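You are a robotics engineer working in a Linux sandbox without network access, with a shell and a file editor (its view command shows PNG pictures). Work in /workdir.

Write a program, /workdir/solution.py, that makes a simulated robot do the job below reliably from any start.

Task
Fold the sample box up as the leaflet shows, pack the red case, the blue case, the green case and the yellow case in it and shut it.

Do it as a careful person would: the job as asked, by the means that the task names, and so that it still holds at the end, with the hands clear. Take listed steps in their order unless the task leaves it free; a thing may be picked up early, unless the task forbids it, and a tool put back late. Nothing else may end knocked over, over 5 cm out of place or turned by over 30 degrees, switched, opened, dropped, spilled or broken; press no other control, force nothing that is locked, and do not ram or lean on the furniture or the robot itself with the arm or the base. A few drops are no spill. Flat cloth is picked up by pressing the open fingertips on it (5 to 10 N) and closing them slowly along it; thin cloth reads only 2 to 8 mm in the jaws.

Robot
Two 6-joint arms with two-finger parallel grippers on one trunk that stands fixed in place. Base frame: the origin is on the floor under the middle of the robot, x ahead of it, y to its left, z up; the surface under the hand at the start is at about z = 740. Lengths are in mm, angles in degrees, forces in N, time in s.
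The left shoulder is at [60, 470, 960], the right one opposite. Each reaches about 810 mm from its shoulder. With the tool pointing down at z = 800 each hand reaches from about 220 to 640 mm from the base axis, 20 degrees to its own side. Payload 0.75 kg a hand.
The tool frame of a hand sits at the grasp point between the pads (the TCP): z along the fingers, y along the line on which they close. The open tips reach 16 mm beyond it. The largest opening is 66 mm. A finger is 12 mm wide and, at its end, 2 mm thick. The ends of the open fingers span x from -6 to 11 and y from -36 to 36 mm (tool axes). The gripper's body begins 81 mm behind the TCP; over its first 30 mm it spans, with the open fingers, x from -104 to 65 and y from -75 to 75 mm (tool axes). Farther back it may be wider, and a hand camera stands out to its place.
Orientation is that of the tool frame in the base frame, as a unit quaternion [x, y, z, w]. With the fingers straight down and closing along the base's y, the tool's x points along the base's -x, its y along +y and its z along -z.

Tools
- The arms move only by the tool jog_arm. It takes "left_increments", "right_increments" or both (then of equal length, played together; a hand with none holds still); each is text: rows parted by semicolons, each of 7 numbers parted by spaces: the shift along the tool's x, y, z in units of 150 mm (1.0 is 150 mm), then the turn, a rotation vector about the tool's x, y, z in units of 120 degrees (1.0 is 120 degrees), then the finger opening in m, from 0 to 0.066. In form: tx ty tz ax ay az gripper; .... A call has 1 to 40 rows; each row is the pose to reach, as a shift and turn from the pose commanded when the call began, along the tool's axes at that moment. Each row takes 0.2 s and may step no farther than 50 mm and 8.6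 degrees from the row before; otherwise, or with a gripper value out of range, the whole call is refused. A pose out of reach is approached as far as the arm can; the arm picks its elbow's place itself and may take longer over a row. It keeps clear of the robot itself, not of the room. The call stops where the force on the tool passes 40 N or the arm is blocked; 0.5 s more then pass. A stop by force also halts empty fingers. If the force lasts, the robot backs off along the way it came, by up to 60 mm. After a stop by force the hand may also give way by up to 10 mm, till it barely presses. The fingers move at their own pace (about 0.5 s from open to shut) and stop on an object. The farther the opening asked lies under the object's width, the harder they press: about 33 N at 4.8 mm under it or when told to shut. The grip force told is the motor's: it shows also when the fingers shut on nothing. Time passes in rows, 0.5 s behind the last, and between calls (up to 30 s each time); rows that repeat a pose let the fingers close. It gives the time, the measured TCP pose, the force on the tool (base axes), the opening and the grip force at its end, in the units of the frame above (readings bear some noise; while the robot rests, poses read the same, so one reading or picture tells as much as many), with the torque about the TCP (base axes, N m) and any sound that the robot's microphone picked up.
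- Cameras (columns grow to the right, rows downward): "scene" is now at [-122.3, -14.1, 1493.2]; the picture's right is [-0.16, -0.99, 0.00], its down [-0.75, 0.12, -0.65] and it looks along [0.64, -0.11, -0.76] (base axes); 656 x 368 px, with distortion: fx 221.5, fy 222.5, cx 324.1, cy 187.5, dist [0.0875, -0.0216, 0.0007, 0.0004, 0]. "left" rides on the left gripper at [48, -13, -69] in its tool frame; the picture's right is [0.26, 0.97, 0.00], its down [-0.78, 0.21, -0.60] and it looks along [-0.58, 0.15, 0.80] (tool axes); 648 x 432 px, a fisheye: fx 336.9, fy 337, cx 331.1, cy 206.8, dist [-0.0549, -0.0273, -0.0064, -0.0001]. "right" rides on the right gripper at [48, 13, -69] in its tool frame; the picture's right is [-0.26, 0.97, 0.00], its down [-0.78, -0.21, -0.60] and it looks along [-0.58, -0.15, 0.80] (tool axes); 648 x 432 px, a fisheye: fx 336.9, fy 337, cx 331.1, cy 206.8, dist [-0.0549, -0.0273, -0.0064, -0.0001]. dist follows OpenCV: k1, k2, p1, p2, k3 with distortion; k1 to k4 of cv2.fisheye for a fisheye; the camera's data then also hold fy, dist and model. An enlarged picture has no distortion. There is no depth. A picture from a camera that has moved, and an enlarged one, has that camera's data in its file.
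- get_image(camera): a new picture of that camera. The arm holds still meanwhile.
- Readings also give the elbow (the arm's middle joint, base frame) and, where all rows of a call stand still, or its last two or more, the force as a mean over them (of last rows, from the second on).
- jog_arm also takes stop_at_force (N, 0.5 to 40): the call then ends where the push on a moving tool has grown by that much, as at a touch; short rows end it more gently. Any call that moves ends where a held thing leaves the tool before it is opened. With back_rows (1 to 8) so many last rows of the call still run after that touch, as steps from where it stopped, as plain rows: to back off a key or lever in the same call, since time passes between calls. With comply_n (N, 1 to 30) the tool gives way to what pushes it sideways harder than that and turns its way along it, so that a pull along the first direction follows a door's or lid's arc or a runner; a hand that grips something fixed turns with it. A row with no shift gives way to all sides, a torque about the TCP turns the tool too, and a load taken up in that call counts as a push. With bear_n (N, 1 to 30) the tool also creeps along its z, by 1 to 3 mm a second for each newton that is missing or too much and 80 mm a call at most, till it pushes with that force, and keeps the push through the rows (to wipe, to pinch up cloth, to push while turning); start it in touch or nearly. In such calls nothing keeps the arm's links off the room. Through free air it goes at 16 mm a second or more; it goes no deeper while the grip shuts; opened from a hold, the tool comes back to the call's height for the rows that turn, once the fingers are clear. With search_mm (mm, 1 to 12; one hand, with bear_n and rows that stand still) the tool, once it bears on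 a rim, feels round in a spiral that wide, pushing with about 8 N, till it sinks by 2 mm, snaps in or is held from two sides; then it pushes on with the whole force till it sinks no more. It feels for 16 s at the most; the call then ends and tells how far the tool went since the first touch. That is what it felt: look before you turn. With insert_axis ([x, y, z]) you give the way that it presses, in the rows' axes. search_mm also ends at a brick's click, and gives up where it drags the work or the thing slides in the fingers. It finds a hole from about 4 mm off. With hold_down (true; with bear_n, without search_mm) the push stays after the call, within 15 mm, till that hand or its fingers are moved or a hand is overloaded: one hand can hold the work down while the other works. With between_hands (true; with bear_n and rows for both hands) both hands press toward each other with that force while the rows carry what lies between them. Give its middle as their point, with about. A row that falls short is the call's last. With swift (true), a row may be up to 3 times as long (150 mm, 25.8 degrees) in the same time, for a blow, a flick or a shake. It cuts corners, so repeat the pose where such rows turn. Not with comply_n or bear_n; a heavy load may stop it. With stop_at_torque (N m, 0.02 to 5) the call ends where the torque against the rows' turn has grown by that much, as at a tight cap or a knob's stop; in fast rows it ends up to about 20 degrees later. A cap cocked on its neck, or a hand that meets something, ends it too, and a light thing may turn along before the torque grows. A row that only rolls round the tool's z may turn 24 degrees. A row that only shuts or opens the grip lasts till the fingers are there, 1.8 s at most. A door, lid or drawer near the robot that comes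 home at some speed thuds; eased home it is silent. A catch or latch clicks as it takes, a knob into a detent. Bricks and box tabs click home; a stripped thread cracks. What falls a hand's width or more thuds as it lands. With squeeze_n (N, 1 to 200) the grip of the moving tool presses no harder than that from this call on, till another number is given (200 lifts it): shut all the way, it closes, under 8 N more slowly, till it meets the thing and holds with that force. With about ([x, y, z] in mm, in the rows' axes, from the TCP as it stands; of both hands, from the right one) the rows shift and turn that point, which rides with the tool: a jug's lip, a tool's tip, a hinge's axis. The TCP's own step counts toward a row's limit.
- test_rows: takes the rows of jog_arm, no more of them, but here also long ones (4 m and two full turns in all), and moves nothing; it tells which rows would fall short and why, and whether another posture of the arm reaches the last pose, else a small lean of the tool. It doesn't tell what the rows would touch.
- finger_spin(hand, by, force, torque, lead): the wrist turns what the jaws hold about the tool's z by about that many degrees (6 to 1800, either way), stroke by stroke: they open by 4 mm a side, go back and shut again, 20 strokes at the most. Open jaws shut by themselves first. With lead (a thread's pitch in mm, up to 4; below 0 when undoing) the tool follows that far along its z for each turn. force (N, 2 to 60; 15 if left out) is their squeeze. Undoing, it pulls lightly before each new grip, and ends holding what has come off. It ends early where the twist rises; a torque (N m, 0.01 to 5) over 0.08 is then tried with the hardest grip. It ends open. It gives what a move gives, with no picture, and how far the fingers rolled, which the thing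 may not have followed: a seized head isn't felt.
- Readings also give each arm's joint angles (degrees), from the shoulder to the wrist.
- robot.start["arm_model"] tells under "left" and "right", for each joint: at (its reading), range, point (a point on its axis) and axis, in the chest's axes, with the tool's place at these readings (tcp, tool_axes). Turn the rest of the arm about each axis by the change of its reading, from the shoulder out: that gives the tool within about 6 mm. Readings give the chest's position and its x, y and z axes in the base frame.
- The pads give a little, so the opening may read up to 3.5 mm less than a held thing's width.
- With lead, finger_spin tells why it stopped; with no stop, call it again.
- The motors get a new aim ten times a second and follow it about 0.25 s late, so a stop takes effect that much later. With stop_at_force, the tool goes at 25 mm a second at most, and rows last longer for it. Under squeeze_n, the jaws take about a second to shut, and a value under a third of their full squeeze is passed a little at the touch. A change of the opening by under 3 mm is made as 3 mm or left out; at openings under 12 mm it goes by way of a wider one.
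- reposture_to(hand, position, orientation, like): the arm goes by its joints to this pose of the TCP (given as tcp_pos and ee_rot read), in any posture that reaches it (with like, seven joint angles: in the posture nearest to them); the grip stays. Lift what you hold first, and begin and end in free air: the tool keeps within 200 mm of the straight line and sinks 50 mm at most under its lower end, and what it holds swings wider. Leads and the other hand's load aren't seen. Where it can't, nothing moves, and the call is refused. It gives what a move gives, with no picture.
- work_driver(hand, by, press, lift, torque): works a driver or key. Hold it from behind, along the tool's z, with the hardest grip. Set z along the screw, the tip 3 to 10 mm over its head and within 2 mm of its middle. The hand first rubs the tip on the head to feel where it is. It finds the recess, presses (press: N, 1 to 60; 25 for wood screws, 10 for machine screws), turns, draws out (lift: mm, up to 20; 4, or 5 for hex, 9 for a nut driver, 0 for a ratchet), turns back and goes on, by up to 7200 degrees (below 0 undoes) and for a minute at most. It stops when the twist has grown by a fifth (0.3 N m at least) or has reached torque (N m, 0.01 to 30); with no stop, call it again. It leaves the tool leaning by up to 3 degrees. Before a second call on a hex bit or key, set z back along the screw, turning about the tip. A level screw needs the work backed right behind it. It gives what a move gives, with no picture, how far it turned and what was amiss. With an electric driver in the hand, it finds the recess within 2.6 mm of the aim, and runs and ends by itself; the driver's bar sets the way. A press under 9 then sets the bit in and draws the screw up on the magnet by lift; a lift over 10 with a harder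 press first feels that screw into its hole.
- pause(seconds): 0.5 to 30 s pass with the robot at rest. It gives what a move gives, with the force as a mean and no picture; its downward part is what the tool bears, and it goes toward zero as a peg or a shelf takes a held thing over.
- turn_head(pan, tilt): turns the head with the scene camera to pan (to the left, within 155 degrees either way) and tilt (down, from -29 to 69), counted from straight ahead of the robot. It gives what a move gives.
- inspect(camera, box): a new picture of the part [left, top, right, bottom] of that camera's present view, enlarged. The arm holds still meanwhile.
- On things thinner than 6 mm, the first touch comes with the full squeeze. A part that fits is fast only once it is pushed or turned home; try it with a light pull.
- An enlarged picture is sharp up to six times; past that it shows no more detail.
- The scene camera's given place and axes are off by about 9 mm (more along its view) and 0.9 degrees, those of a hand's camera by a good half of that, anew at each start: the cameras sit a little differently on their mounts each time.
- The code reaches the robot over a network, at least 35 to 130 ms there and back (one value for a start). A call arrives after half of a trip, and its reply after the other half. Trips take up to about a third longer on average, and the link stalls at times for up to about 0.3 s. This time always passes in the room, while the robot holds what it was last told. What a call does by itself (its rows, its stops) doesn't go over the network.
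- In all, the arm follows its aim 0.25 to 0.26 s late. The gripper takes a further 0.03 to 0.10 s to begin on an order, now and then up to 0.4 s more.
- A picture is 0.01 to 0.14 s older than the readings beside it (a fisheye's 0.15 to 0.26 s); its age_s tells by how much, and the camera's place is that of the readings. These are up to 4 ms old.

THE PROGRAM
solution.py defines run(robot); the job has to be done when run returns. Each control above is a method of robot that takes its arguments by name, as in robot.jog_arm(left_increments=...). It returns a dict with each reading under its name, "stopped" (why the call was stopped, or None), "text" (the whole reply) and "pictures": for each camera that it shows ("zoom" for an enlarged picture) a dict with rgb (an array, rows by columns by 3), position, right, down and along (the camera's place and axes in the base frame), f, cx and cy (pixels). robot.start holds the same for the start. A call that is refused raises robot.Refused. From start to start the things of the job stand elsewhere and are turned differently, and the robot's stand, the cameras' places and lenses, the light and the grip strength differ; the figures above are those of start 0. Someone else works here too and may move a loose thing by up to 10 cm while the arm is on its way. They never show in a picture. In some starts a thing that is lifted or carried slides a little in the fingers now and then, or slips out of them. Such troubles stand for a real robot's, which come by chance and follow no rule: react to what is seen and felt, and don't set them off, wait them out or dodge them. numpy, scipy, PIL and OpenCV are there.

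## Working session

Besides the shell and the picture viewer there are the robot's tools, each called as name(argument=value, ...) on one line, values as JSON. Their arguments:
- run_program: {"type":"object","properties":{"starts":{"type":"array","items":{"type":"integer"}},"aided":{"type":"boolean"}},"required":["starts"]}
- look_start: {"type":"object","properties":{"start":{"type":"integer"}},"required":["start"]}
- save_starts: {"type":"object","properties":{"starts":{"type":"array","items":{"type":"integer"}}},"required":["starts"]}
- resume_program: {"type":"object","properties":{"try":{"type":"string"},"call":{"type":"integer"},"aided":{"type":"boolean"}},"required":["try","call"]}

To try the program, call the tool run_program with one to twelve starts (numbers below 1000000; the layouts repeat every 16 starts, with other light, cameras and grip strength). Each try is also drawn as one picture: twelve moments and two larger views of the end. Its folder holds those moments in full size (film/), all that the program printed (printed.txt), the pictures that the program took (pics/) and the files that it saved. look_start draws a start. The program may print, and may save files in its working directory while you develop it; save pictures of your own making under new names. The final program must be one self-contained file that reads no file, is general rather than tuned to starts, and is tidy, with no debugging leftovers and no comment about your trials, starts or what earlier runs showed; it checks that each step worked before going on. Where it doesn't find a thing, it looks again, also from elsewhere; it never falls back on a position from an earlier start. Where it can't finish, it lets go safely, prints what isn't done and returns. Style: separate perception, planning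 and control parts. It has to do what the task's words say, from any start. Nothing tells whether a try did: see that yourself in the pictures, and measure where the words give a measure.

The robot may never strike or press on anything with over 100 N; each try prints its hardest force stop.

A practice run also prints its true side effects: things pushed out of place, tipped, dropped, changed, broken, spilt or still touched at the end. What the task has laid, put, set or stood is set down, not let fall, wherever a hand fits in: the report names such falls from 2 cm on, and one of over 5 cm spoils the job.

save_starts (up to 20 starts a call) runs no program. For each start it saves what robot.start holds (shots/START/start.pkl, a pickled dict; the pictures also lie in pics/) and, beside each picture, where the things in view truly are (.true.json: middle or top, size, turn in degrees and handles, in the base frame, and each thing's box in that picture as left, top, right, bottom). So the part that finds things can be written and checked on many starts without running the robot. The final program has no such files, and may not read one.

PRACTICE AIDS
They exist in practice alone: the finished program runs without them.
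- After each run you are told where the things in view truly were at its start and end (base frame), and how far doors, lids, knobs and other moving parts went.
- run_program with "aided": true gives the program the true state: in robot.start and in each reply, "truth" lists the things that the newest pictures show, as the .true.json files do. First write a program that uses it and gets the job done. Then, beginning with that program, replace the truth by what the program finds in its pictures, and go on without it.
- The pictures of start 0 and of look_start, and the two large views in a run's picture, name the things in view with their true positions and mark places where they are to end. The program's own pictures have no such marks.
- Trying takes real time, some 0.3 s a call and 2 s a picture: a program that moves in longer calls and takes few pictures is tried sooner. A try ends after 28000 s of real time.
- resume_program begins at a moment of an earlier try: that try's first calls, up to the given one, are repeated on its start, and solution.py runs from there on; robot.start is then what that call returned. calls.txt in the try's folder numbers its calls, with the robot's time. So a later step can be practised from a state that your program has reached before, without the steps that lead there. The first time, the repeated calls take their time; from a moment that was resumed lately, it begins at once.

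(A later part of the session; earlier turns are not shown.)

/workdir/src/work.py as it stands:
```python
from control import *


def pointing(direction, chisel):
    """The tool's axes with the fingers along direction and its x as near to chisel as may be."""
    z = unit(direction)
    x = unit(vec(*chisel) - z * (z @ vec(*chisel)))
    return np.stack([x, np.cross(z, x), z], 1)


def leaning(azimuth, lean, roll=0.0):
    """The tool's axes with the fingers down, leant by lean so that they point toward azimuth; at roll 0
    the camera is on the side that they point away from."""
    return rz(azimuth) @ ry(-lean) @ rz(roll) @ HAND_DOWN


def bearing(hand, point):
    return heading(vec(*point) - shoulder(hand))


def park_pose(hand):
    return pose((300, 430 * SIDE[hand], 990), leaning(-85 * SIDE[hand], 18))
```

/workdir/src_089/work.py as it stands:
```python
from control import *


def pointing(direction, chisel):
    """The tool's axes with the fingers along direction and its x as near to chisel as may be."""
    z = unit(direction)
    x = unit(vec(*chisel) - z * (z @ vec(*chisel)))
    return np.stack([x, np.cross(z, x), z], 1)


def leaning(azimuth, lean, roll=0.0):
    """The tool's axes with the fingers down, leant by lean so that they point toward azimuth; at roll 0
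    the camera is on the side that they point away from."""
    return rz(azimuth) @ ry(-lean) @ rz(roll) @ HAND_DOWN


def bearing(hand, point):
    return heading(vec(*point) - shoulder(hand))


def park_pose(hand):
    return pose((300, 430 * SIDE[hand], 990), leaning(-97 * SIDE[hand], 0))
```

```bash
cd /workdir; cat src/plan.py
```

```text
from work import *

# ======================================================================================
# Planning: strokes of a hand in the box frame, and where the box has to lie for them
# ======================================================================================


def edge_points(solid, step=16.0):
    """Points along the edges of a solid made by block()."""
    points = []
    for i in range(8):
        for j in (i | 1, i | 2, i | 4):
            if j != i:
                count = int(np.linalg.norm(solid[j] - solid[i]) / step) + 2
                points.append(np.linspace(solid[i], solid[j], count))
    return np.unique(np.vstack(points).round(3), axis=0)


FOREARM_RADIUS = 45.0
BODY_POINTS = {h: np.vstack([edge_points(s) for s in hand_body_solids(h)]) for h in SIDE}


def finger_points(opening, sides=(1, -1), step=1.0):
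    """Points along the long edges of the fingers."""
    z = np.arange(16, -81, -step)
    table = np.array([(at, *x, *y) for at, x, y in FINGER_SECTIONS])[::-1]
    x0, x1, y0, y1 = (np.interp(z, table[:, 0], table[:, k]) for k in range(1, 5))
    return np.vstack([np.c_[x, s * (opening / 2 + y), z] for s in sides for x in (x0, x1) for y in (y0, y1)])


def hand_points(hand, T, opening):
    return apply(T, np.vstack([BODY_POINTS[hand], finger_points(opening, step=12.0)]))


def arm_points(hand, T, opening):
    """The hand and, as points on its axis, the forearm."""
    frames = joint_frames(hand, joints_for(hand, T))
    return hand_points(hand, T, opening), np.linspace(frames[2][:3, 3], frames[4][:3, 3], 14)


def arms_apart(one, other):
    """Least distance between two arms, as given by arm_points."""
    return min(cKDTree(a).query(b, distance_upper_bound=200)[0].min() - FOREARM_RADIUS * (i + j)
               for i, a in enumerate(one) for j, b in enumerate(other))


def box_clearance(points, angles):
    """Least distance of points (box frame) from the panels that don't lie on the table."""
    least = np.inf
    for name, T in panel_poses(angles).items():
        outline = PANELS[name][3]
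        if apply(T, np.c_[outline, np.zeros(len(outline))])[:, 2].max() > 6:
            distances = distance_to_block(apply(inverse(T), points), np.r_[outline.min(0), 0], np.r_[outline.max(0), CARD])
            least = min(least, distances.min())
    return least


def case_clearance(points, case):
    half = CASE_WIDTH / 2
    return distance_to_block(apply(inverse(case), points), vec(-half, -half, 0), vec(half, half, CASE_HEIGHT)).min(initial=np.inf)


def outline_of(points, step=12.0):
    """Points round the convex hull of points as seen from above."""
    if not len(points):
        return np.zeros((0, 2))
    hull = cv2.convexHull(points[:, :2].astype("f4"))[:, 0].astype(float)
    return np.vstack([np.linspace(a, b, int(np.linalg.norm(b - a) / step) + 1, endpoint=False)
                      for a, b in zip(hull, np.roll(hull, -1, 0))])


class Shadow:
    """What a set of points (z from the table) covers from above, in the layers that obstacles take up."""

    def __init__(self, points, thin=outline_of):
        z = points[:, 2]
        self.low = 6 * np.unique(np.rint(points[z < CASE_HEIGHT + 9, :2] / 6), axis=0)
        self.plate = thin(points[(z > 22) & (z < PLATE_Z + 12 - TABLE_Z)])
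        self.foot, self.high = thin(points[z < 60]), thin(points[(z >= 60) & (z < 240)])


class Room:
    """The fixed things on the table, and the cases that lie on it."""

    def __init__(self, distances, cases):
        self.distances, self.cases = distances, cases

    def without(self, colours):
        return Room(self.distances, {colour: case for colour, case in self.cases.items() if colour not in colours})

    @staticmethod
    def placed(frames, xy):
        return np.einsum("nij,mj->nmi", frames[:, :2, :2], xy) + frames[:, None, :2, 3]

    def free(self, xy):
        cells = np.rint((xy - (MAP_X[0], MAP_Y[0])) / MAP_CELL).astype(int)
        cells = np.clip(cells, 0, np.array(self.distances.shape) - 1)
        return self.distances[cells[..., 0], cells[..., 1]]

    def clearance(self, frames, shadow):
        """For each frame that the shadow may be given in: its distance from the fixed things.
        The leaflet leans away from the box, which leaves more room higher up."""
        return np.min([(self.placed(frames, shadow.plate)[..., 0] - PLATE_X - 6).min(1, initial=999),
                       self.free(self.placed(frames, shadow.foot)).min(1, initial=999) - 4,
                       self.free(self.placed(frames, shadow.high)).min(1, initial=999) + 10], 0)

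    def from_case(self, colour, xy):
        case, half = self.cases[colour], vec(CASE_WIDTH, CASE_WIDTH) / 2
        return distance_to_block((xy - case[:2, 3]) @ case[:2, :2], -half, half).min(-1, initial=999)

    def near(self, xy, gap):
        """The cases that lie within the gap of these points."""
        return [colour for colour in self.cases if self.from_case(colour, xy) < gap]

    def in_the_way(self, frames, shadow, gap):
        """For each frame and each case: whether the shadow comes within the gap of it."""
        low = self.placed(frames, shadow.low)
        return np.array([self.from_case(colour, low) < gap for colour in self.cases], bool).reshape(-1, len(frames)).T


def crease_frame(hinge, along, angles=None):
    """In the box frame: origin on the crease, x across it to the flap lying flat, z to the inner face."""
    parent, at, axis, _ = PANELS[hinge]
    return panel_poses(angles or {})[parent] @ pose(at + np.abs(axis) * along,
                                                     np.stack([np.cross(UP, axis), -axis, UP], 1))


def crease_torque(hinge, angle):
    """N mm that it takes to fold a crease to this angle."""
    _, _, axis, outline = PANELS[hinge]
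    return 1.1 * np.ptp(outline @ axis[:2]) * min(angle / 10, 1)


def jaws(point, finger, tilt, opening, flip, lean=0.0):
    """The tool in a crease frame, closing across the crease, with a fingertip (1: the outer one, -1: the
    inner one) at point (x, z). Tilt raises the outer one; lean turns the hand about the line between them."""
    across = vec(cos(tilt), 0, sin(tilt))
    z = ry(-tilt) @ vec(0, sin(lean), -cos(lean))
    middle = vec(point[0], 0, point[1]) + ry(-tilt) @ vec(-finger * opening / 2, 0, TIP_HALF_WIDTH * abs(sin(lean)))
    return tip_at(middle, np.stack([np.cross(flip * across, z), flip * across, z], 1))


class Stroke:
    """What one hand does, as named runs of waypoints in the box frame; the first waypoint is in free air."""

    def __init__(self, hand, frame=np.eye(4), cost=0.0, **runs):
        self.hand, self.cost, self.frame = hand, cost, frame
        self.runs = {name: [way.seen_from(frame) for way in ways] for name, ways in runs.items()}
        ways = [way for run in self.runs.values() for way in run]
        self.first = ways[0]
        self.keys, opening = [(raised_to(ways[0].tool, 110), ways[0].grip)], None
        for way in ways:
            opening = opening if way.grip is None else way.grip
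            mm, degrees = gap_between(self.keys[-1][0], way.tool)
            if mm > 25 or degrees > 12 or way is ways[-1] or way.force @ way.force > 50 and mm > 4:
                self.keys.append((way.tool, opening))

    def points(self):
        return np.vstack([hand_points(self.hand, T, opening) for T, opening in self.keys])

    def tree(self):
        return cKDTree(self.points)

    def shadow(self):
        return Shadow(self.points)

    def margin(self, boxes, room):
        """For each pose of the box: by how many mm, roughly, it may lie off before this stroke fails."""
        margin = np.min([3 * joint_margin(self.hand, boxes @ T) - 9 for T, _ in self.keys], 0)
        reached = np.flatnonzero(margin > 0)
        if len(reached):
            margin[reached] = np.minimum(margin[reached], room.clearance(boxes[reached], self.shadow))
        return margin


def hands_apart(worker, holder):
    held = hand_points(holder.hand, holder.runs["press"][-1].tool, 0)
    return worker.tree.query(held, distance_upper_bound=60)[0].min()


def variants(alongs, leans=(0,)):
    return itertools.product(SIDE, alongs, leans, (1, -1))


def crack_strokes(hinge, width, alongs, tilt=36):
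    """Close the fingers lightly till one meets the edge of a flat flap, pin the card beside the flap with
    the other, and tilt the hand about that one."""
    light, hard = (0, 0, -10), (0, 0, -31)
    for hand, along, lean, flip in variants(alongs):
        def at(t, opening, from_edge):
            return jaws((width - from_edge, CARD / 2), -1, t, opening, flip, lean)
        yield Stroke(hand, crease_frame(hinge, along),
                     hover=[Way(raised(at(-3, 65, 60), 9), 65)],
                     press=[Way(at(-3, 65, 60), force=light, pace=4, rest=1), Way(at(-3, 58, 60), 53, light, pace=2, rest=3),
                            Way(at(-3, 53, 55), force=hard, pace=2, rest=2)],
                     tilt=[Way(at(-3, 53, 55), 33, hard, rest=3), Way(at(8, 53, 55), force=hard, pace=3),
                           Way(at(tilt, 49, 55), 27, hard, pace=6)],
                     leave=[Way(at(tilt - 10, 62, 55), 66, (0, 0, -4), pace=8), Way(raised(at(0, 64, 58), 14), pace=12)])


def lift_path(width, start, angle):
    """Where the tip of an upright finger is when its face, set beside the edge of a flap at the start
    angle, has pushed it to this angle."""
    grip = np.clip(width * sin(start) - CARD / 2, 4.0, 14.0)
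    if angle <= 90:
        x, z = width * cos(angle) + CARD / 2 * sin(angle), width * sin(angle) - CARD / 2 * cos(angle)
        return vec(x - 0.088 * grip, z - grip)
    return (ry(-angle) @ (width - 12, 0, -CARD / 2))[::2]


def sweep_strokes(hinge, width, alongs, start, end, press):
    """Fold a flap that stands a little off the table over, with the inner face of one finger."""
    for hand, along, lean, flip in variants(alongs, (0, 15, -15)):
        def at(angle, shift=(0, 0)):
            return jaws(lift_path(width, start, angle) + shift, 1, -3 if angle < 40 else 0, 66, flip, lean)

        def push(angle):
            return ry(-angle) @ (0, 0, crease_torque(hinge, angle) / (width - 12)) - (2 * (angle < 60), 0, 0)
        fold = [Way(at(a), force=push(a), pace=5) for a in np.linspace(start, end, 12)]
        yield Stroke(hand, crease_frame(hinge, along), cost=abs(lean),
                     hover=[Way(at(start, (8, 9)), 66)],
                     fold=[Way(at(start, (8, 1)), pace=5)] + fold,
                     press=[Way(at(end), force=ry(-end) @ (0, 0, press), pace=3, rest=3)],
                     leave=[Way(at(110), pace=8), Way(at(90, (14, 0)), pace=8), Way(at(90, (14, 25)))])


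def ear_strokes(ear, end=139, start=0, height=8):
    """Take an ear of a standing side loosely between the fingertips and turn it in."""
    s = 1 if "+" in ear else -1
    radius = 47 if "front" in ear else 42
    frame = crease_frame(ear, s * (SIDE_U + height), {"side" + ear[-1]: 90}) @ pose((0, 0, -0.5))
    upward = frame[2, :3]
    for hand, lean, flip in itertools.product(SIDE, (0, 12, -12), (1, -1)):
        def at(angle, opening, back=0.0, up=0.0):
            z, y = ry(-angle) @ (-upward * cos(lean) + (sin(lean), 0, 0)), ry(-angle) @ (0, 0, flip)
            tip = ry(-angle) @ (radius, 0, opening / 2 - CARD / 2 - back) + up * upward
            return tip_at(tip, np.stack([np.cross(y, z), y, z], 1))
        fold = [Way(at(a, 6), force=ry(-a) @ (0, 0, crease_torque(ear, a) / radius), pace=10)
                for a in np.linspace(start, end, 11)[1:]]
        yield Stroke(hand, frame, cost=abs(lean),
                     hover=[Way(at(start, 40, 22, 54 - height), 40)],
                     fold=[Way(at(start, 40, 20), pace=10), Way(at(start, 6, 1.6), 6, pace=5)] + fold,
                     leave=[Way(at(a, 6), pace=10) for a in np.linspace(end, 0.6 * end, 5)[1:]]
                     + [Way(at(0.6 * end, 16, 6), 16), Way(at(0.6 * end, 16, 6, 63 - height), pace=12)])


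def on_inner_wall(front, top, inner, radius):
    """In the front wall's crease frame: (x, z) of a point on the back of the inner wall at these angles."""
    def way(angle):
        return vec(cos(angle), sin(angle))
    return (WALL_H * way(front) + (TOP_V - INNER_V) * way(front + top) + CARD / 2 * way(front + top + inner - 90)
            + radius * way(front + top + inner))


def locking_runs(flip, lean):
    """Pinch the front wall and the inner wall at their foot, ease the grip, and drag the inner wall down so
    that its tabs find their slots."""
    def at(z, grip, down=0.0, **how):
        return Way(jaws((-4.2, z), 0, 0, 0, flip, lean), grip, (0, 0, -down), **how)
    return dict(pinch=[at(16, 0, pace=1.5, rest=3, snap=True)],
                click=[at(16, 0, 6, pace=1, rest=5), at(14, 0, 14, pace=1, rest=2), at(12, 0, 22, pace=1, rest=2),
                       at(10, 0, 29, pace=1, rest=2)],
                again=[at(14, 18, rest=2, snap=True), at(14, 18, 1, pace=2, rest=1)],
                leave=[at(11, 0, 2, rest=1), at(11, 14, rest=2), at(11, 28, rest=2), at(62, 28, pace=12)])


def pinch_strokes():
    for hand, along, lean, flip in variants((0,), (0, 15, -15)):
        runs = locking_runs(flip, lean)
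        yield Stroke(hand, crease_frame("front", along), cost=abs(lean), hover=runs["leave"][-1:],
                     reach=[Way(runs["pinch"][0].tool, 28, pace=10)], **runs)


def roll_strokes(front, top, inner):
    """Stand the front wall up, from the table or from where it has sprung back to. Then either crease its top,
    by a push close to it, or roll the inner wall over with the inner finger while the outer one backs the
    front wall."""
    for hand, along, lean, flip in variants((0,), (0, 15, -15)):
        def shut(point, push=0.0):
            return Way(jaws(point, -1, -50, 0, flip, lean), 0, (-push, 0, 0), 6)

        def behind(angles, radius, force=0.0, least=0.0, off=0.0, pace=4, rest=0):
            wall, total = angles[0], sum(angles)
            slope = np.interp(total, (160, 180, 202, 225, 243), (50, 37, 20, 6, 0))
            point = on_inner_wall(*angles, radius) + off * vec(sin(total), -cos(total))
            opening = np.clip((CARD / 2 + 2 + off - point @ (sin(wall), -cos(wall))) / sin(wall + slope), least, 64)
            push = np.minimum(ry(-total) @ (0, 0, force), (-min(force, 2), 0, 0))
            return Way(jaws(point, -1, -slope, opening, flip, lean), opening, push, pace, rest)
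        least = 48 * (top + inner < 100)
        if front < 20:
            end = on_inner_wall(0, 1, 14, INNER_H)
            hover = shut((end[0] + 8, 11))
            stand = [shut((end[0] + 8, 1.5))] + [
                shut(on_inner_wall(*angles, INNER_H) - grip * vec(sin(26), cos(26)), 1.5) for angles, grip in
                (((0, 1, 14), end[1] - 1), ((6, 5, 22), 13), ((14, 10, 28), 15), ((30, 10, 30), 16))]
            stand += [behind((a, 16, 16), r, 3, w, pace=6) for a, r, w in ((45, 28, 12), (60, 25, 24), (75, 22, 36), (90, 20, 36))]
< truncated lines 300-372 >
...nd, crease_frame("back", along), cost=abs(lean) + abs(along) / 3,
                     hover=[at(behind_lid(30, 0, 190))],
                     fold=[at(behind_lid(26, 0, 120))] + [behind(a, 0, r) for a, r in ((45, 105), (60, 100), (75, 90))]
                     + [behind(90, a, radius - 8 + a / 8) for a in np.linspace(0, 58, 6)],
                     low=[behind(90, 67, radius, 5)],
                     press=[at(shut, (-1, 0, -6), 3), at(shut, (-2, 0, -12), 3, 2)],
                     leave=[at(shut, pace=3), at(shut + (0, 12), pace=4), at(shut + (12, 60))])


def wall_strokes(force=22):
    """Press on the top of the front wall, leaning away from the lid; then push the edge of the lid's flap
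    in over the wall with the upright back of a finger."""
    for hand, along, lean, flip in variants((0, -40, 40), (0, 15, -15)):
        def at(shift, tilt, push=(0, 0, 0), pace=4, rest=0):
            return Way(jaws(vec(0, WALL_H + CARD / 2) + shift, -1, -tilt, 0, flip, lean), 0, push, pace, rest)
        yield Stroke(hand, crease_frame("front", along), cost=abs(lean) / 3 + abs(along) / 5, hover=[at((-5, 9), 42)],
                     press=[at((-5, 0), 42, (-3, 0, -force / 2)), at((-5, 0), 42, (-6, 0, -force), rest=1)],
                     off=[at((-5, 0), 42, (0, 0, -5)), at((3, 5), 42), at((40, 12), 42, pace=10), at((40, 6), 22, pace=10)],
                     brace=[at((x, 6), 22, (-push, 0, 0), 4) for x, push in ((10, 0), (2, 1), (-6, 2.5), (-13, 3.5))],
                     leave=[at((0, 8), 22), at((25, 20), 22, pace=8)])


LEANS = [(0, 0)] + [(azimuth, lean) for lean in (15, 30) for azimuth in range(0, 360, 45)]


def hold_strokes(spots, force=22):
    """Press the card on the table with the shut fingers."""
    for hand, spot, (azimuth, lean), roll in itertools.product(SIDE, spots, LEANS, (0, 90, 180, 270)):
        R = leaning(azimuth, lean, roll)
        T = tip_at((*spot, CARD + TIP_HALF_WIDTH * abs(R[2, 0])), R)
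        yield Stroke(hand, cost=lean / 3 + 3 * spots.index(spot), hover=[Way(raised(T, 9), 0)],
                     press=[Way(T, force=(0, 0, -force), pace=4, rest=1)], leave=[Way(raised(T, 15), pace=5)])


def clamp_strokes(force=22):
    """Pinch a side at its foot so that it stands upright, and press the box on the table."""
    for side in ("side+", "side-"):
        for hand, (along, away), flip in itertools.product(SIDE, ((45, 0), (34, 15), (18, 28)), (1, -1)):
            lean = -away if "+" in side else away

            def at(x, z, opening):
                return jaws((x, z), -1, 3, opening, flip, lean)
            yield Stroke(hand, crease_frame(side, along), cost=abs(lean) / 3,
                         hover=[Way(at(-8, 52, 36), 36)],
                         reach=[Way(at(-8, 4, 36), pace=10)],
                         pinch=[Way(at(-CARD / 2, 4, CARD), 0, pace=4, rest=4)],
                         press=[Way(at(-CARD / 2, CARD / 2, CARD), force=(0, 0, -force), pace=4, rest=1)],
                         leave=[Way(at(-CARD / 2, 5, CARD), pace=4), Way(at(-8, 6, 20), 20, rest=1),
                                Way(at(-8, 52, 20), pace=12)])


CASE_LEANS = (0, 10, -10, 20, -20, 35, -35, 50, -50)


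def case_grip(lean):
    """The tool in a case's frame, closing along its x."""
    return tip_at((0, 0, 5 + TIP_HALF_WIDTH * abs(sin(lean))), leaning(90, lean))


def packed_pose(colour):
    return pose((*CASE_SPOTS[colour], CARD))


def put_strokes(colour, hand):
    for lean, yaw in itertools.product(CASE_LEANS[:5], (0, 180)):
        T = packed_pose(colour) @ pose(R=rz(yaw)) @ case_grip(lean)
        yield Stroke(hand, cost=abs(lean), put=[Way(T, 52)])


class Task:
    """The ways in which one hand may do a piece of work, and in which the other may hold the box meanwhile.
    clear(stroke) tells whether a holder keeps off the box; the arms stay the gap apart."""

    def __init__(self, workers, holders=(), clear=lambda stroke: True, gap=22, lever_cost=0.0):
        self.workers, self.holders, self.gap, self.lever_cost = list(workers), list(holders), gap, lever_cost
        self.clear = functools.cache(clear)
        self.apart = functools.cache(hands_apart)

    def margins(self, strokes, boxes, room):
        return np.array([stroke.margin(boxes, room) for stroke in strokes]).reshape(-1, len(boxes))

    def go_together(self, worker, holder, box):
        if worker.hand == holder.hand or not self.clear(holder) or self.apart(worker, holder) < self.gap:
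            return False
        held = arm_points(holder.hand, box @ holder.runs["press"][-1].tool, 0)
        return all(arms_apart(held, arm_points(worker.hand, box @ T, opening)) >= self.gap for T, opening in worker.keys)

    def levers(self):
        """How far each holder is from the line along which each worker pushes."""
        tips = np.array([apply(holder.first.tool, TIP) for holder in self.holders])
        return np.array([np.abs(apply(inverse(worker.frame), tips)[:, 1]) for worker in self.workers])

    def pick(self, working, holding, boxes, least):
        """Given their margins, the best worker and holder for all of these poses of the box, or None."""
        def costs(strokes, margins):
            return np.where(margins >= least, [stroke.cost for stroke in strokes] - np.minimum(margins, 25), np.inf)
        cost = costs(self.workers, working)
        if not self.holders:
            return (self.workers[cost.argmin()], None) if cost.min() < np.inf else None
        cost = cost[:, None] + costs(self.holders, holding) + self.lever_cost * self.levers
        pairs = np.argwhere(cost < np.inf)
        for i, j in pairs[np.argsort(cost[cost < np.inf])]:
            if all(self.go_together(self.workers[i], self.holders[j], box) for box in boxes):
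                return self.workers[i], self.holders[j]
        return None

    def choice(self, boxes, room, least):
        return self.pick(*(self.margins(strokes, boxes, room).min(1) for strokes in (self.workers, self.holders)), boxes, least)

    def choices(self, boxes, room, least):
        """The choice for each of the box's poses in turn."""
        working, holding = (self.margins(strokes, boxes, room) for strokes in (self.workers, self.holders))
        return (self.pick(working[:, k], holding[:, k], [box], least) for k, box in enumerate(boxes))


def blank_shadow(angles):
    return Shadow(rim_points(angles)[::2], lambda points: points[:, :2])


def slide_between(start, boxes, f):
    """The poses that a fraction f of straight slides from one pose of the box leads to."""
    a = vec(*start[:2, 3], heading(start[:, 0]))
    return np.array([on_table(*(a + f * (vec(*box[:2, 3], heading(box[:, 0])) - a))) for box in boxes])


def find_place(task, later, box, angles, room, first_yaw):
    """Where to slide the box to for a task, and for as many of the later ones as may be."""
    yaw = heading(box[:, 0])
    yaws = {yaw} | {y for y in first_yaw + np.arange(-24, 25, 8.0) if abs(y) < max(abs(yaw), 10) and abs(y - yaw) > 4}
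    places = np.array(list(itertools.product(np.arange(280, 490, 12.5), np.arange(-215, 130, 15.0), yaws)))
    boxes = np.array([on_table(*place) for place in places])
    blank = blank_shadow(angles)
    keep = (room.clearance(boxes, blank) > 8) & (task.margins(task.workers, boxes, room).max(0) >= 8)
    places, boxes = places[keep], boxes[keep]
    if not len(boxes):
        raise Failed("there is no place where the hands reach the box")
    blocked = room.in_the_way(boxes, blank, 24)
    passable = np.ones(len(boxes), bool)
    for f in np.linspace(0, 1, 8)[1:-1]:
        between = slide_between(box, boxes, f)
        passable &= room.clearance(between, blank) > min(room.clearance(box[None], blank)[0] - 2, 4)
        blocked |= room.in_the_way(between, blank, 8)
    cost = (0.5 * np.linalg.norm(places[:, :2] - box[:2, 3], axis=1) + 2 * np.abs(places[:, 2]) + 70 * blocked.sum(1)
            + 4 * np.maximum(22 - task.margins(task.workers, boxes, room).max(0), 0))
    for rank, other in enumerate(later):
        cost += 50 / (1 + rank / 3) * (other.margins(other.workers, boxes, room).max(0) < 14)
    order = [k for k in np.argsort(cost) if passable[k]]
    for least in (14, 8):
        for first in range(0, len(order), 120):
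            batch = order[first:first + 120]
            for k, chosen in zip(batch, task.choices(boxes[batch], room, least)):
                if chosen:
                    return boxes[k]
    raise Failed("there is no place where the hands reach the box")


def sweep_between(hand, a, b):
    """Poses from a to b with the tip on a straight line, turned as the joints would turn."""
    q, tips = [joints_for(hand, T) for T in (a, b)], [apply(T, TIP) for T in (a, b)]
    count = int(max(np.abs(q[1] - q[0]).max() / 20, np.linalg.norm(tips[1] - tips[0]) / 45)) + 1
    return [tip_at(tips[0] + f * (tips[1] - tips[0]), tool_at(hand, q[0] + f * (q[1] - q[0]))[:3, :3])
            for f in np.arange(1, count) / count] + [b]


def find_route(hand, start, goal, height, room_at):
    """Poses that lift a hand, carry it over and lower it. room_at(pose) is below 0 where it would be too near to something."""
    best = (-np.inf,)
    for top in TABLE_Z + height + np.array([0, 60, 120]):
        a, b = raised_to(start, top), raised_to(goal, top)
        enough = min(0, room_at(a) - 3, room_at(b) - 3) if top == TABLE_Z + height else 0
        detours = [[pose(rz(azimuth) @ (130, 0, 0)) @ end] for azimuth in range(0, 360, 45) for end in (b, a)]
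        for detour in [[]] + detours:
            corners = [a, *detour, b]
            poses = [a] + [T for pair in zip(corners, corners[1:]) for T in sweep_between(hand, *pair)]
            least = 0.0
            for T in poses:
                least = min(least, room_at(T), 20 * joint_margin(hand, T))
                if least < min(best[0], -8):
                    break
            if least >= max(enough, -8):
                return poses + [goal]
            if least > best[0]:
                best = (least, poses + [goal])
    return best[1]


def find_case_move(case, targets, room_at):
    """The hand and the grip (the tool in the case's frame) that take a case to the first of the targets that
    any grip serves. room_at(hand, pose, opening) is below 0 where a hand would be too near to something."""
    def usable(hand, T):
        return all(joint_margin(hand, P) > 4 and room_at(hand, P, 58) > 0 for P in (T, raised(T, 65), T @ pose((0, 0, -60))))

    picks = [(hand, quarter, lean) for lean in CASE_LEANS for hand in SIDE for quarter in (0, 90, 180, 270)
             if usable(hand, case @ pose(R=rz(quarter)) @ case_grip(lean))]
    for target in targets:
        moves = []
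        for (hand, quarter, lean), half in itertools.product(picks, (0, 180)):
            pick, put = (T @ case_grip(lean) for T in (case @ pose(R=rz(quarter)), target @ pose(R=rz(half))))
            if joint_margin(hand, put) > 4:
                swing = np.abs(joints_for(hand, put) - joints_for(hand, pick)).max()
                margin = min(joint_margin(hand, pick), joint_margin(hand, put), 12)
                moves.append((abs(lean) + swing / 15 - margin, len(moves), hand, pick, put))
        for _, _, hand, pick, put in sorted(moves):
            if room_at(hand, put, 50) > 0 and joint_margin(hand, raised(put, 65)) > 4:
                return hand, pick, put
    return None


def spare_places(colour, box, taken, room):
    """Poses at which a case lies handy, off the box and away from the taken points, the best first."""
    xy = np.array(list(itertools.product(np.arange(260, 560, 20.0), np.arange(-520, 521, 20.0))))
    away = np.minimum(cKDTree(taken).query(xy)[0],
                      distance_to_block((xy - box[:2, 3]) @ box[:2, :2], vec(-130, -150), vec(130, 280)))
    free = (away > 58) & (room.free(xy) > 70)
    for other, case in room.cases.items():
        free &= (np.linalg.norm(xy - case[:2, 3], axis=1) > 85) | (other == colour)
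    here = room.cases[colour][:2, 3]
    cost = 0.2 * np.linalg.norm(xy - here, axis=1) - np.minimum(away, 130) + 0.3 * np.abs(xy[:, 0] - 380)
    return [on_table(*xy[k], yaw) for k in np.argsort(cost) if free[k] for yaw in (0, 90)][:80]


class Flap:
    """A flap that is folded up from the table: its width, the places along it to work at, the angle to
    sweep it to and the force to press it with, the least angle to rest at, and where to hold the card."""

    def __init__(self, width, alongs, end, press, enough, spots):
        self.width, self.alongs, self.end, self.press, self.enough, self.spots = width, alongs, end, press, enough, spots


ON_FLOOR = [(0, 45), (0, -45), (0, 100), (0, -100)]
ON_LID = [(0, 190), (0, 150), (0, 230), (40, 150), (-40, 150), (0, 100)]
FLAPS = {**{"side" + tag: Flap(WALL_H, (-55, 0, 55), 151, 14, 80, ON_FLOOR) for tag in "+-"},
         **{"wing" + tag: Flap(37.5, (205, 185, 225), 153, 16, 90.5, ON_LID) for tag in "+-"},
         "flap": Flap(36, (0, -45, 45), 112, 7, 58, ON_LID)}


@functools.cache
def crack_task(hinge):
    if hinge == "top":
        return Task(crack_strokes(hinge, TOP_V - INNER_END_V, (0,)))
    return Task(crack_strokes(hinge, FLAPS[hinge].width, FLAPS[hinge].alongs))


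def keeps_off(states, cases=()):
    """A test whether a stroke keeps off the box in these states, and off these cases in it."""
    return lambda stroke: (all(box_clearance(stroke.points, angles) > 10 for angles in states)
                           and all(case_clearance(stroke.points, case) > 2.5 for case in cases))


def sweep_task(hinge, angles):
    flap = FLAPS[hinge]
    return Task(sweep_strokes(hinge, flap.width, flap.alongs, max(angles[hinge], 14), flap.end, flap.press),
                hold_strokes(flap.spots), keeps_off([{**angles, hinge: flap.end - 5}]), lever_cost=0.25)


def ear_task(ear, angles):
    """The back ears are turned farther, so that they rest square and let the back wall up."""
    end, height = (139, 8) if "front" in ear else (158, 26)
    return Task(ear_strokes(ear, end, angles[ear], height), hold_strokes([(0, 30), (0, -30), (0, 100), (0, -100)]),
                keeps_off([angles, {**angles, ear: 90}, {**angles, ear: end}]))


def slide_tasks(angles, cases):
    """Ways to slide the box: with one hand on the floor and one on the lid, which also turns it, or with one."""
    clear = keeps_off([angles], cases)
    on_floor = [stroke for stroke in hold_strokes([(0, -30), (0, 30)], 12) if clear(stroke)]
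    if angles["back"] > 3:
        return [Task(on_floor)]
    return [Task(on_floor, hold_strokes([(0, 190), (0, 230), (0, 150)], 12), clear, gap=35), Task(on_floor)]


@functools.cache
def roll_task(front=0, top=0, inner=0):
    return Task(roll_strokes(front, top, inner), clamp_strokes(), gap=14.5)


@functools.cache
def lid_task():
    return Task(lid_strokes(), wall_strokes())
```

```bash
cd /workdir; sed -n 296,376p src/plan.py
```

```text
            stand = [shut((end[0] + 8, 1.5))] + [
                shut(on_inner_wall(*angles, INNER_H) - grip * vec(sin(26), cos(26)), 1.5) for angles, grip in
                (((0, 1, 14), end[1] - 1), ((6, 5, 22), 13), ((14, 10, 28), 15), ((30, 10, 30), 16))]
            stand += [behind((a, 16, 16), r, 3, w, pace=6) for a, r, w in ((45, 28, 12), (60, 25, 24), (75, 22, 36), (90, 20, 36))]
        else:
            hover = behind((front, top, inner), 26, 0, least, 13)
            stand = [behind((a, top, inner), 26, 3, least, pace=6) for a in np.linspace(front, 90, 5)]
        bend = max(inner, 8) + 8
        yield Stroke(hand, crease_frame("front", along), cost=abs(lean), hover=[hover], stand=stand,
                     crease=[behind((90, a, bend), r, force, w, pace=3, rest=1) for a, r, force, w in
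                             ((30, 20, 8, 36), (45, 19, 8, 36), (60, 16, 9, 34), (74, 13, 11, 0), (88, 11, 13, 0), (100, 11, 16, 0))
                             if a > top],
                     back=[behind((a, t, bend - 8), r, 0, 36, off, 8) for a, t, r, off in ((90, 70, 13, 0), (70, 57, 20, 3), (50, 57, 26, 13))],
                     roll=[behind((90, t, i), r, force, w, pace=3) for t, i, r, force, w in
                           ((78, 10, 27, 5, 48), (92, 14, 28, 7, 42), (97, 28, 30, 10, 0), (97, 42, 32, 7, 0), (97, 56, 35, 6, 0))
                           if t + i > top + inner + 8],
                     swing=[Way(jaws((x, 12 + 0.12 * (x + 23.5)), -1, slope, 3.5 - x, flip, lean), 3.5 - x - squeeze, pace=1.5)
                            for x, slope, squeeze in ((-23.5, 4, 0), (-18, 7, 6), (-13, 7, 6))],
                     **locking_runs(flip, lean))


def ridge_strokes():
    """Press the top of the rolled wall down, with the edges of both fingertips across it."""
    for hand, along, lean, flip in variants((0, -30, 30), (0, 10, -10)):
        R = rx(lean) @ rz(90 * flip) @ HAND_DOWN
        T = tip_at((along, -WALL_V + 4.5, WALL_H + CARD), R)
        yield Stroke(hand, cost=abs(lean) + abs(along) / 3, hover=[Way(raised(T, 14), 20)],
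                     press=[Way(T, force=(0, 0, -force), pace=4, rest=3) for force in (10, 22, 31)],
                     leave=[Way(T, pace=4), Way(raised(T, 25))])


def lift_strokes(flap, angle=30):
    """Pinch the standing lid flap and raise the lid by it, so that the back wall stays off the table."""
    for hand, along, lean, flip in variants((0, -45, 45), (0, 15, -15)):
        def at(back, opening, up=0.0):
            frame = crease_frame("flap", along, {"back": back})
            point = (ry(-flap) @ (20 + up, 0, -opening / 2))[::2]
            T = frame @ jaws(point, 1, flap - 90, opening, flip, lean)
            return inverse(crease_frame("flap", along)) @ T
        yield Stroke(hand, crease_frame("flap", along), cost=abs(lean) + abs(along) / 9,
                     hover=[Way(at(0, 36, 26), 36)],
                     pinch=[Way(at(0, 36), pace=10), Way(at(0, CARD), 0, rest=3)],
                     lift=[Way(at(a, CARD), pace=12) for a in (angle / 3, angle / 1.5, angle, angle / 1.5, angle * 0.42)],
                     leave=[Way(at(angle * 0.42, 30), 30, rest=1), Way(at(angle * 0.42, 30, 35))])


def behind_lid(back, lid, radius):
    """In the back wall's crease frame: (x, z) of a point on the outside of the lid."""
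    return (ry(-back) @ (WALL_H, 0, 0) + ry(-back - lid) @ (radius, 0, -CARD / 2))[::2]


def back_strokes(start, end=94):
    """Slip the lower finger under the lid's end and raise it till the back wall stands."""
    reach = FLAP_V - WALL_V
    low = 0.38 * (reach * sin(start) - 3)
    for hand, along, lean, flip in variants((0, -30, 30), (0, 15, -15)):
        def at(point, back, push=0.0, pace=15):
            return Way(jaws(point, 1, -50 + max(back - 45, 0) / 2, 66, flip, lean), 66, ry(-back) @ (0, 0, push), pace)
        rise = [at(behind_lid(a, 0, 123 + a / 10), a, 1.6) for a in np.linspace(start + 4, end, 10)]
        yield Stroke(hand, crease_frame("back", along), cost=abs(lean) + abs(along) / 3,
                     hover=[at((reach + 22, low + 26), 0)],
                     fold=[at((reach + 14, low), 0, pace=8), at((reach - 14, low), 0, pace=6)] + rise,
                     leave=[at(behind_lid(a, 0, 130), a) for a in (78, 62, 46, 32)]
                     + [at(behind_lid(32, 0, 190), 32), at(behind_lid(32, 0, 190) + (10, 70), 32)])


def lid_strokes(radius=86):
    """With the shut fingers behind the lid, stand the back wall up and carry the lid over and down."""
    for hand, along, lean, flip in variants((0, -30, 30), (0, 15, -15)):
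        def at(point, push=(0, 0, 0), pace=12, rest=0):
            return Way(jaws(point, -1, -48, -3, flip, lean), 0, push, pace, rest)

        def behind(back, lid, r, pace=12):
            torque = crease_torque("lid", 90) - 65 * sin(lid)
            return at(behind_lid(back, lid, r), ry(-back - lid) @ (0, 0, torque / r), pace)
        shut = behind_lid(90, 90, radius - 6)
        yield Stroke(hand, crease_frame("back", along), cost=abs(lean) + abs(along) / 3,
                     hover=[at(behind_lid(30, 0, 190))],
                     fold=[at(behind_lid(26, 0, 120))] + [behind(a, 0, r) for a, r in ((45, 105), (60, 100), (75, 90))]
                     + [behind(90, a, radius - 8 + a / 8) for a in np.linspace(0, 58, 6)],
                     low=[behind(90, 67, radius, 5)],
```

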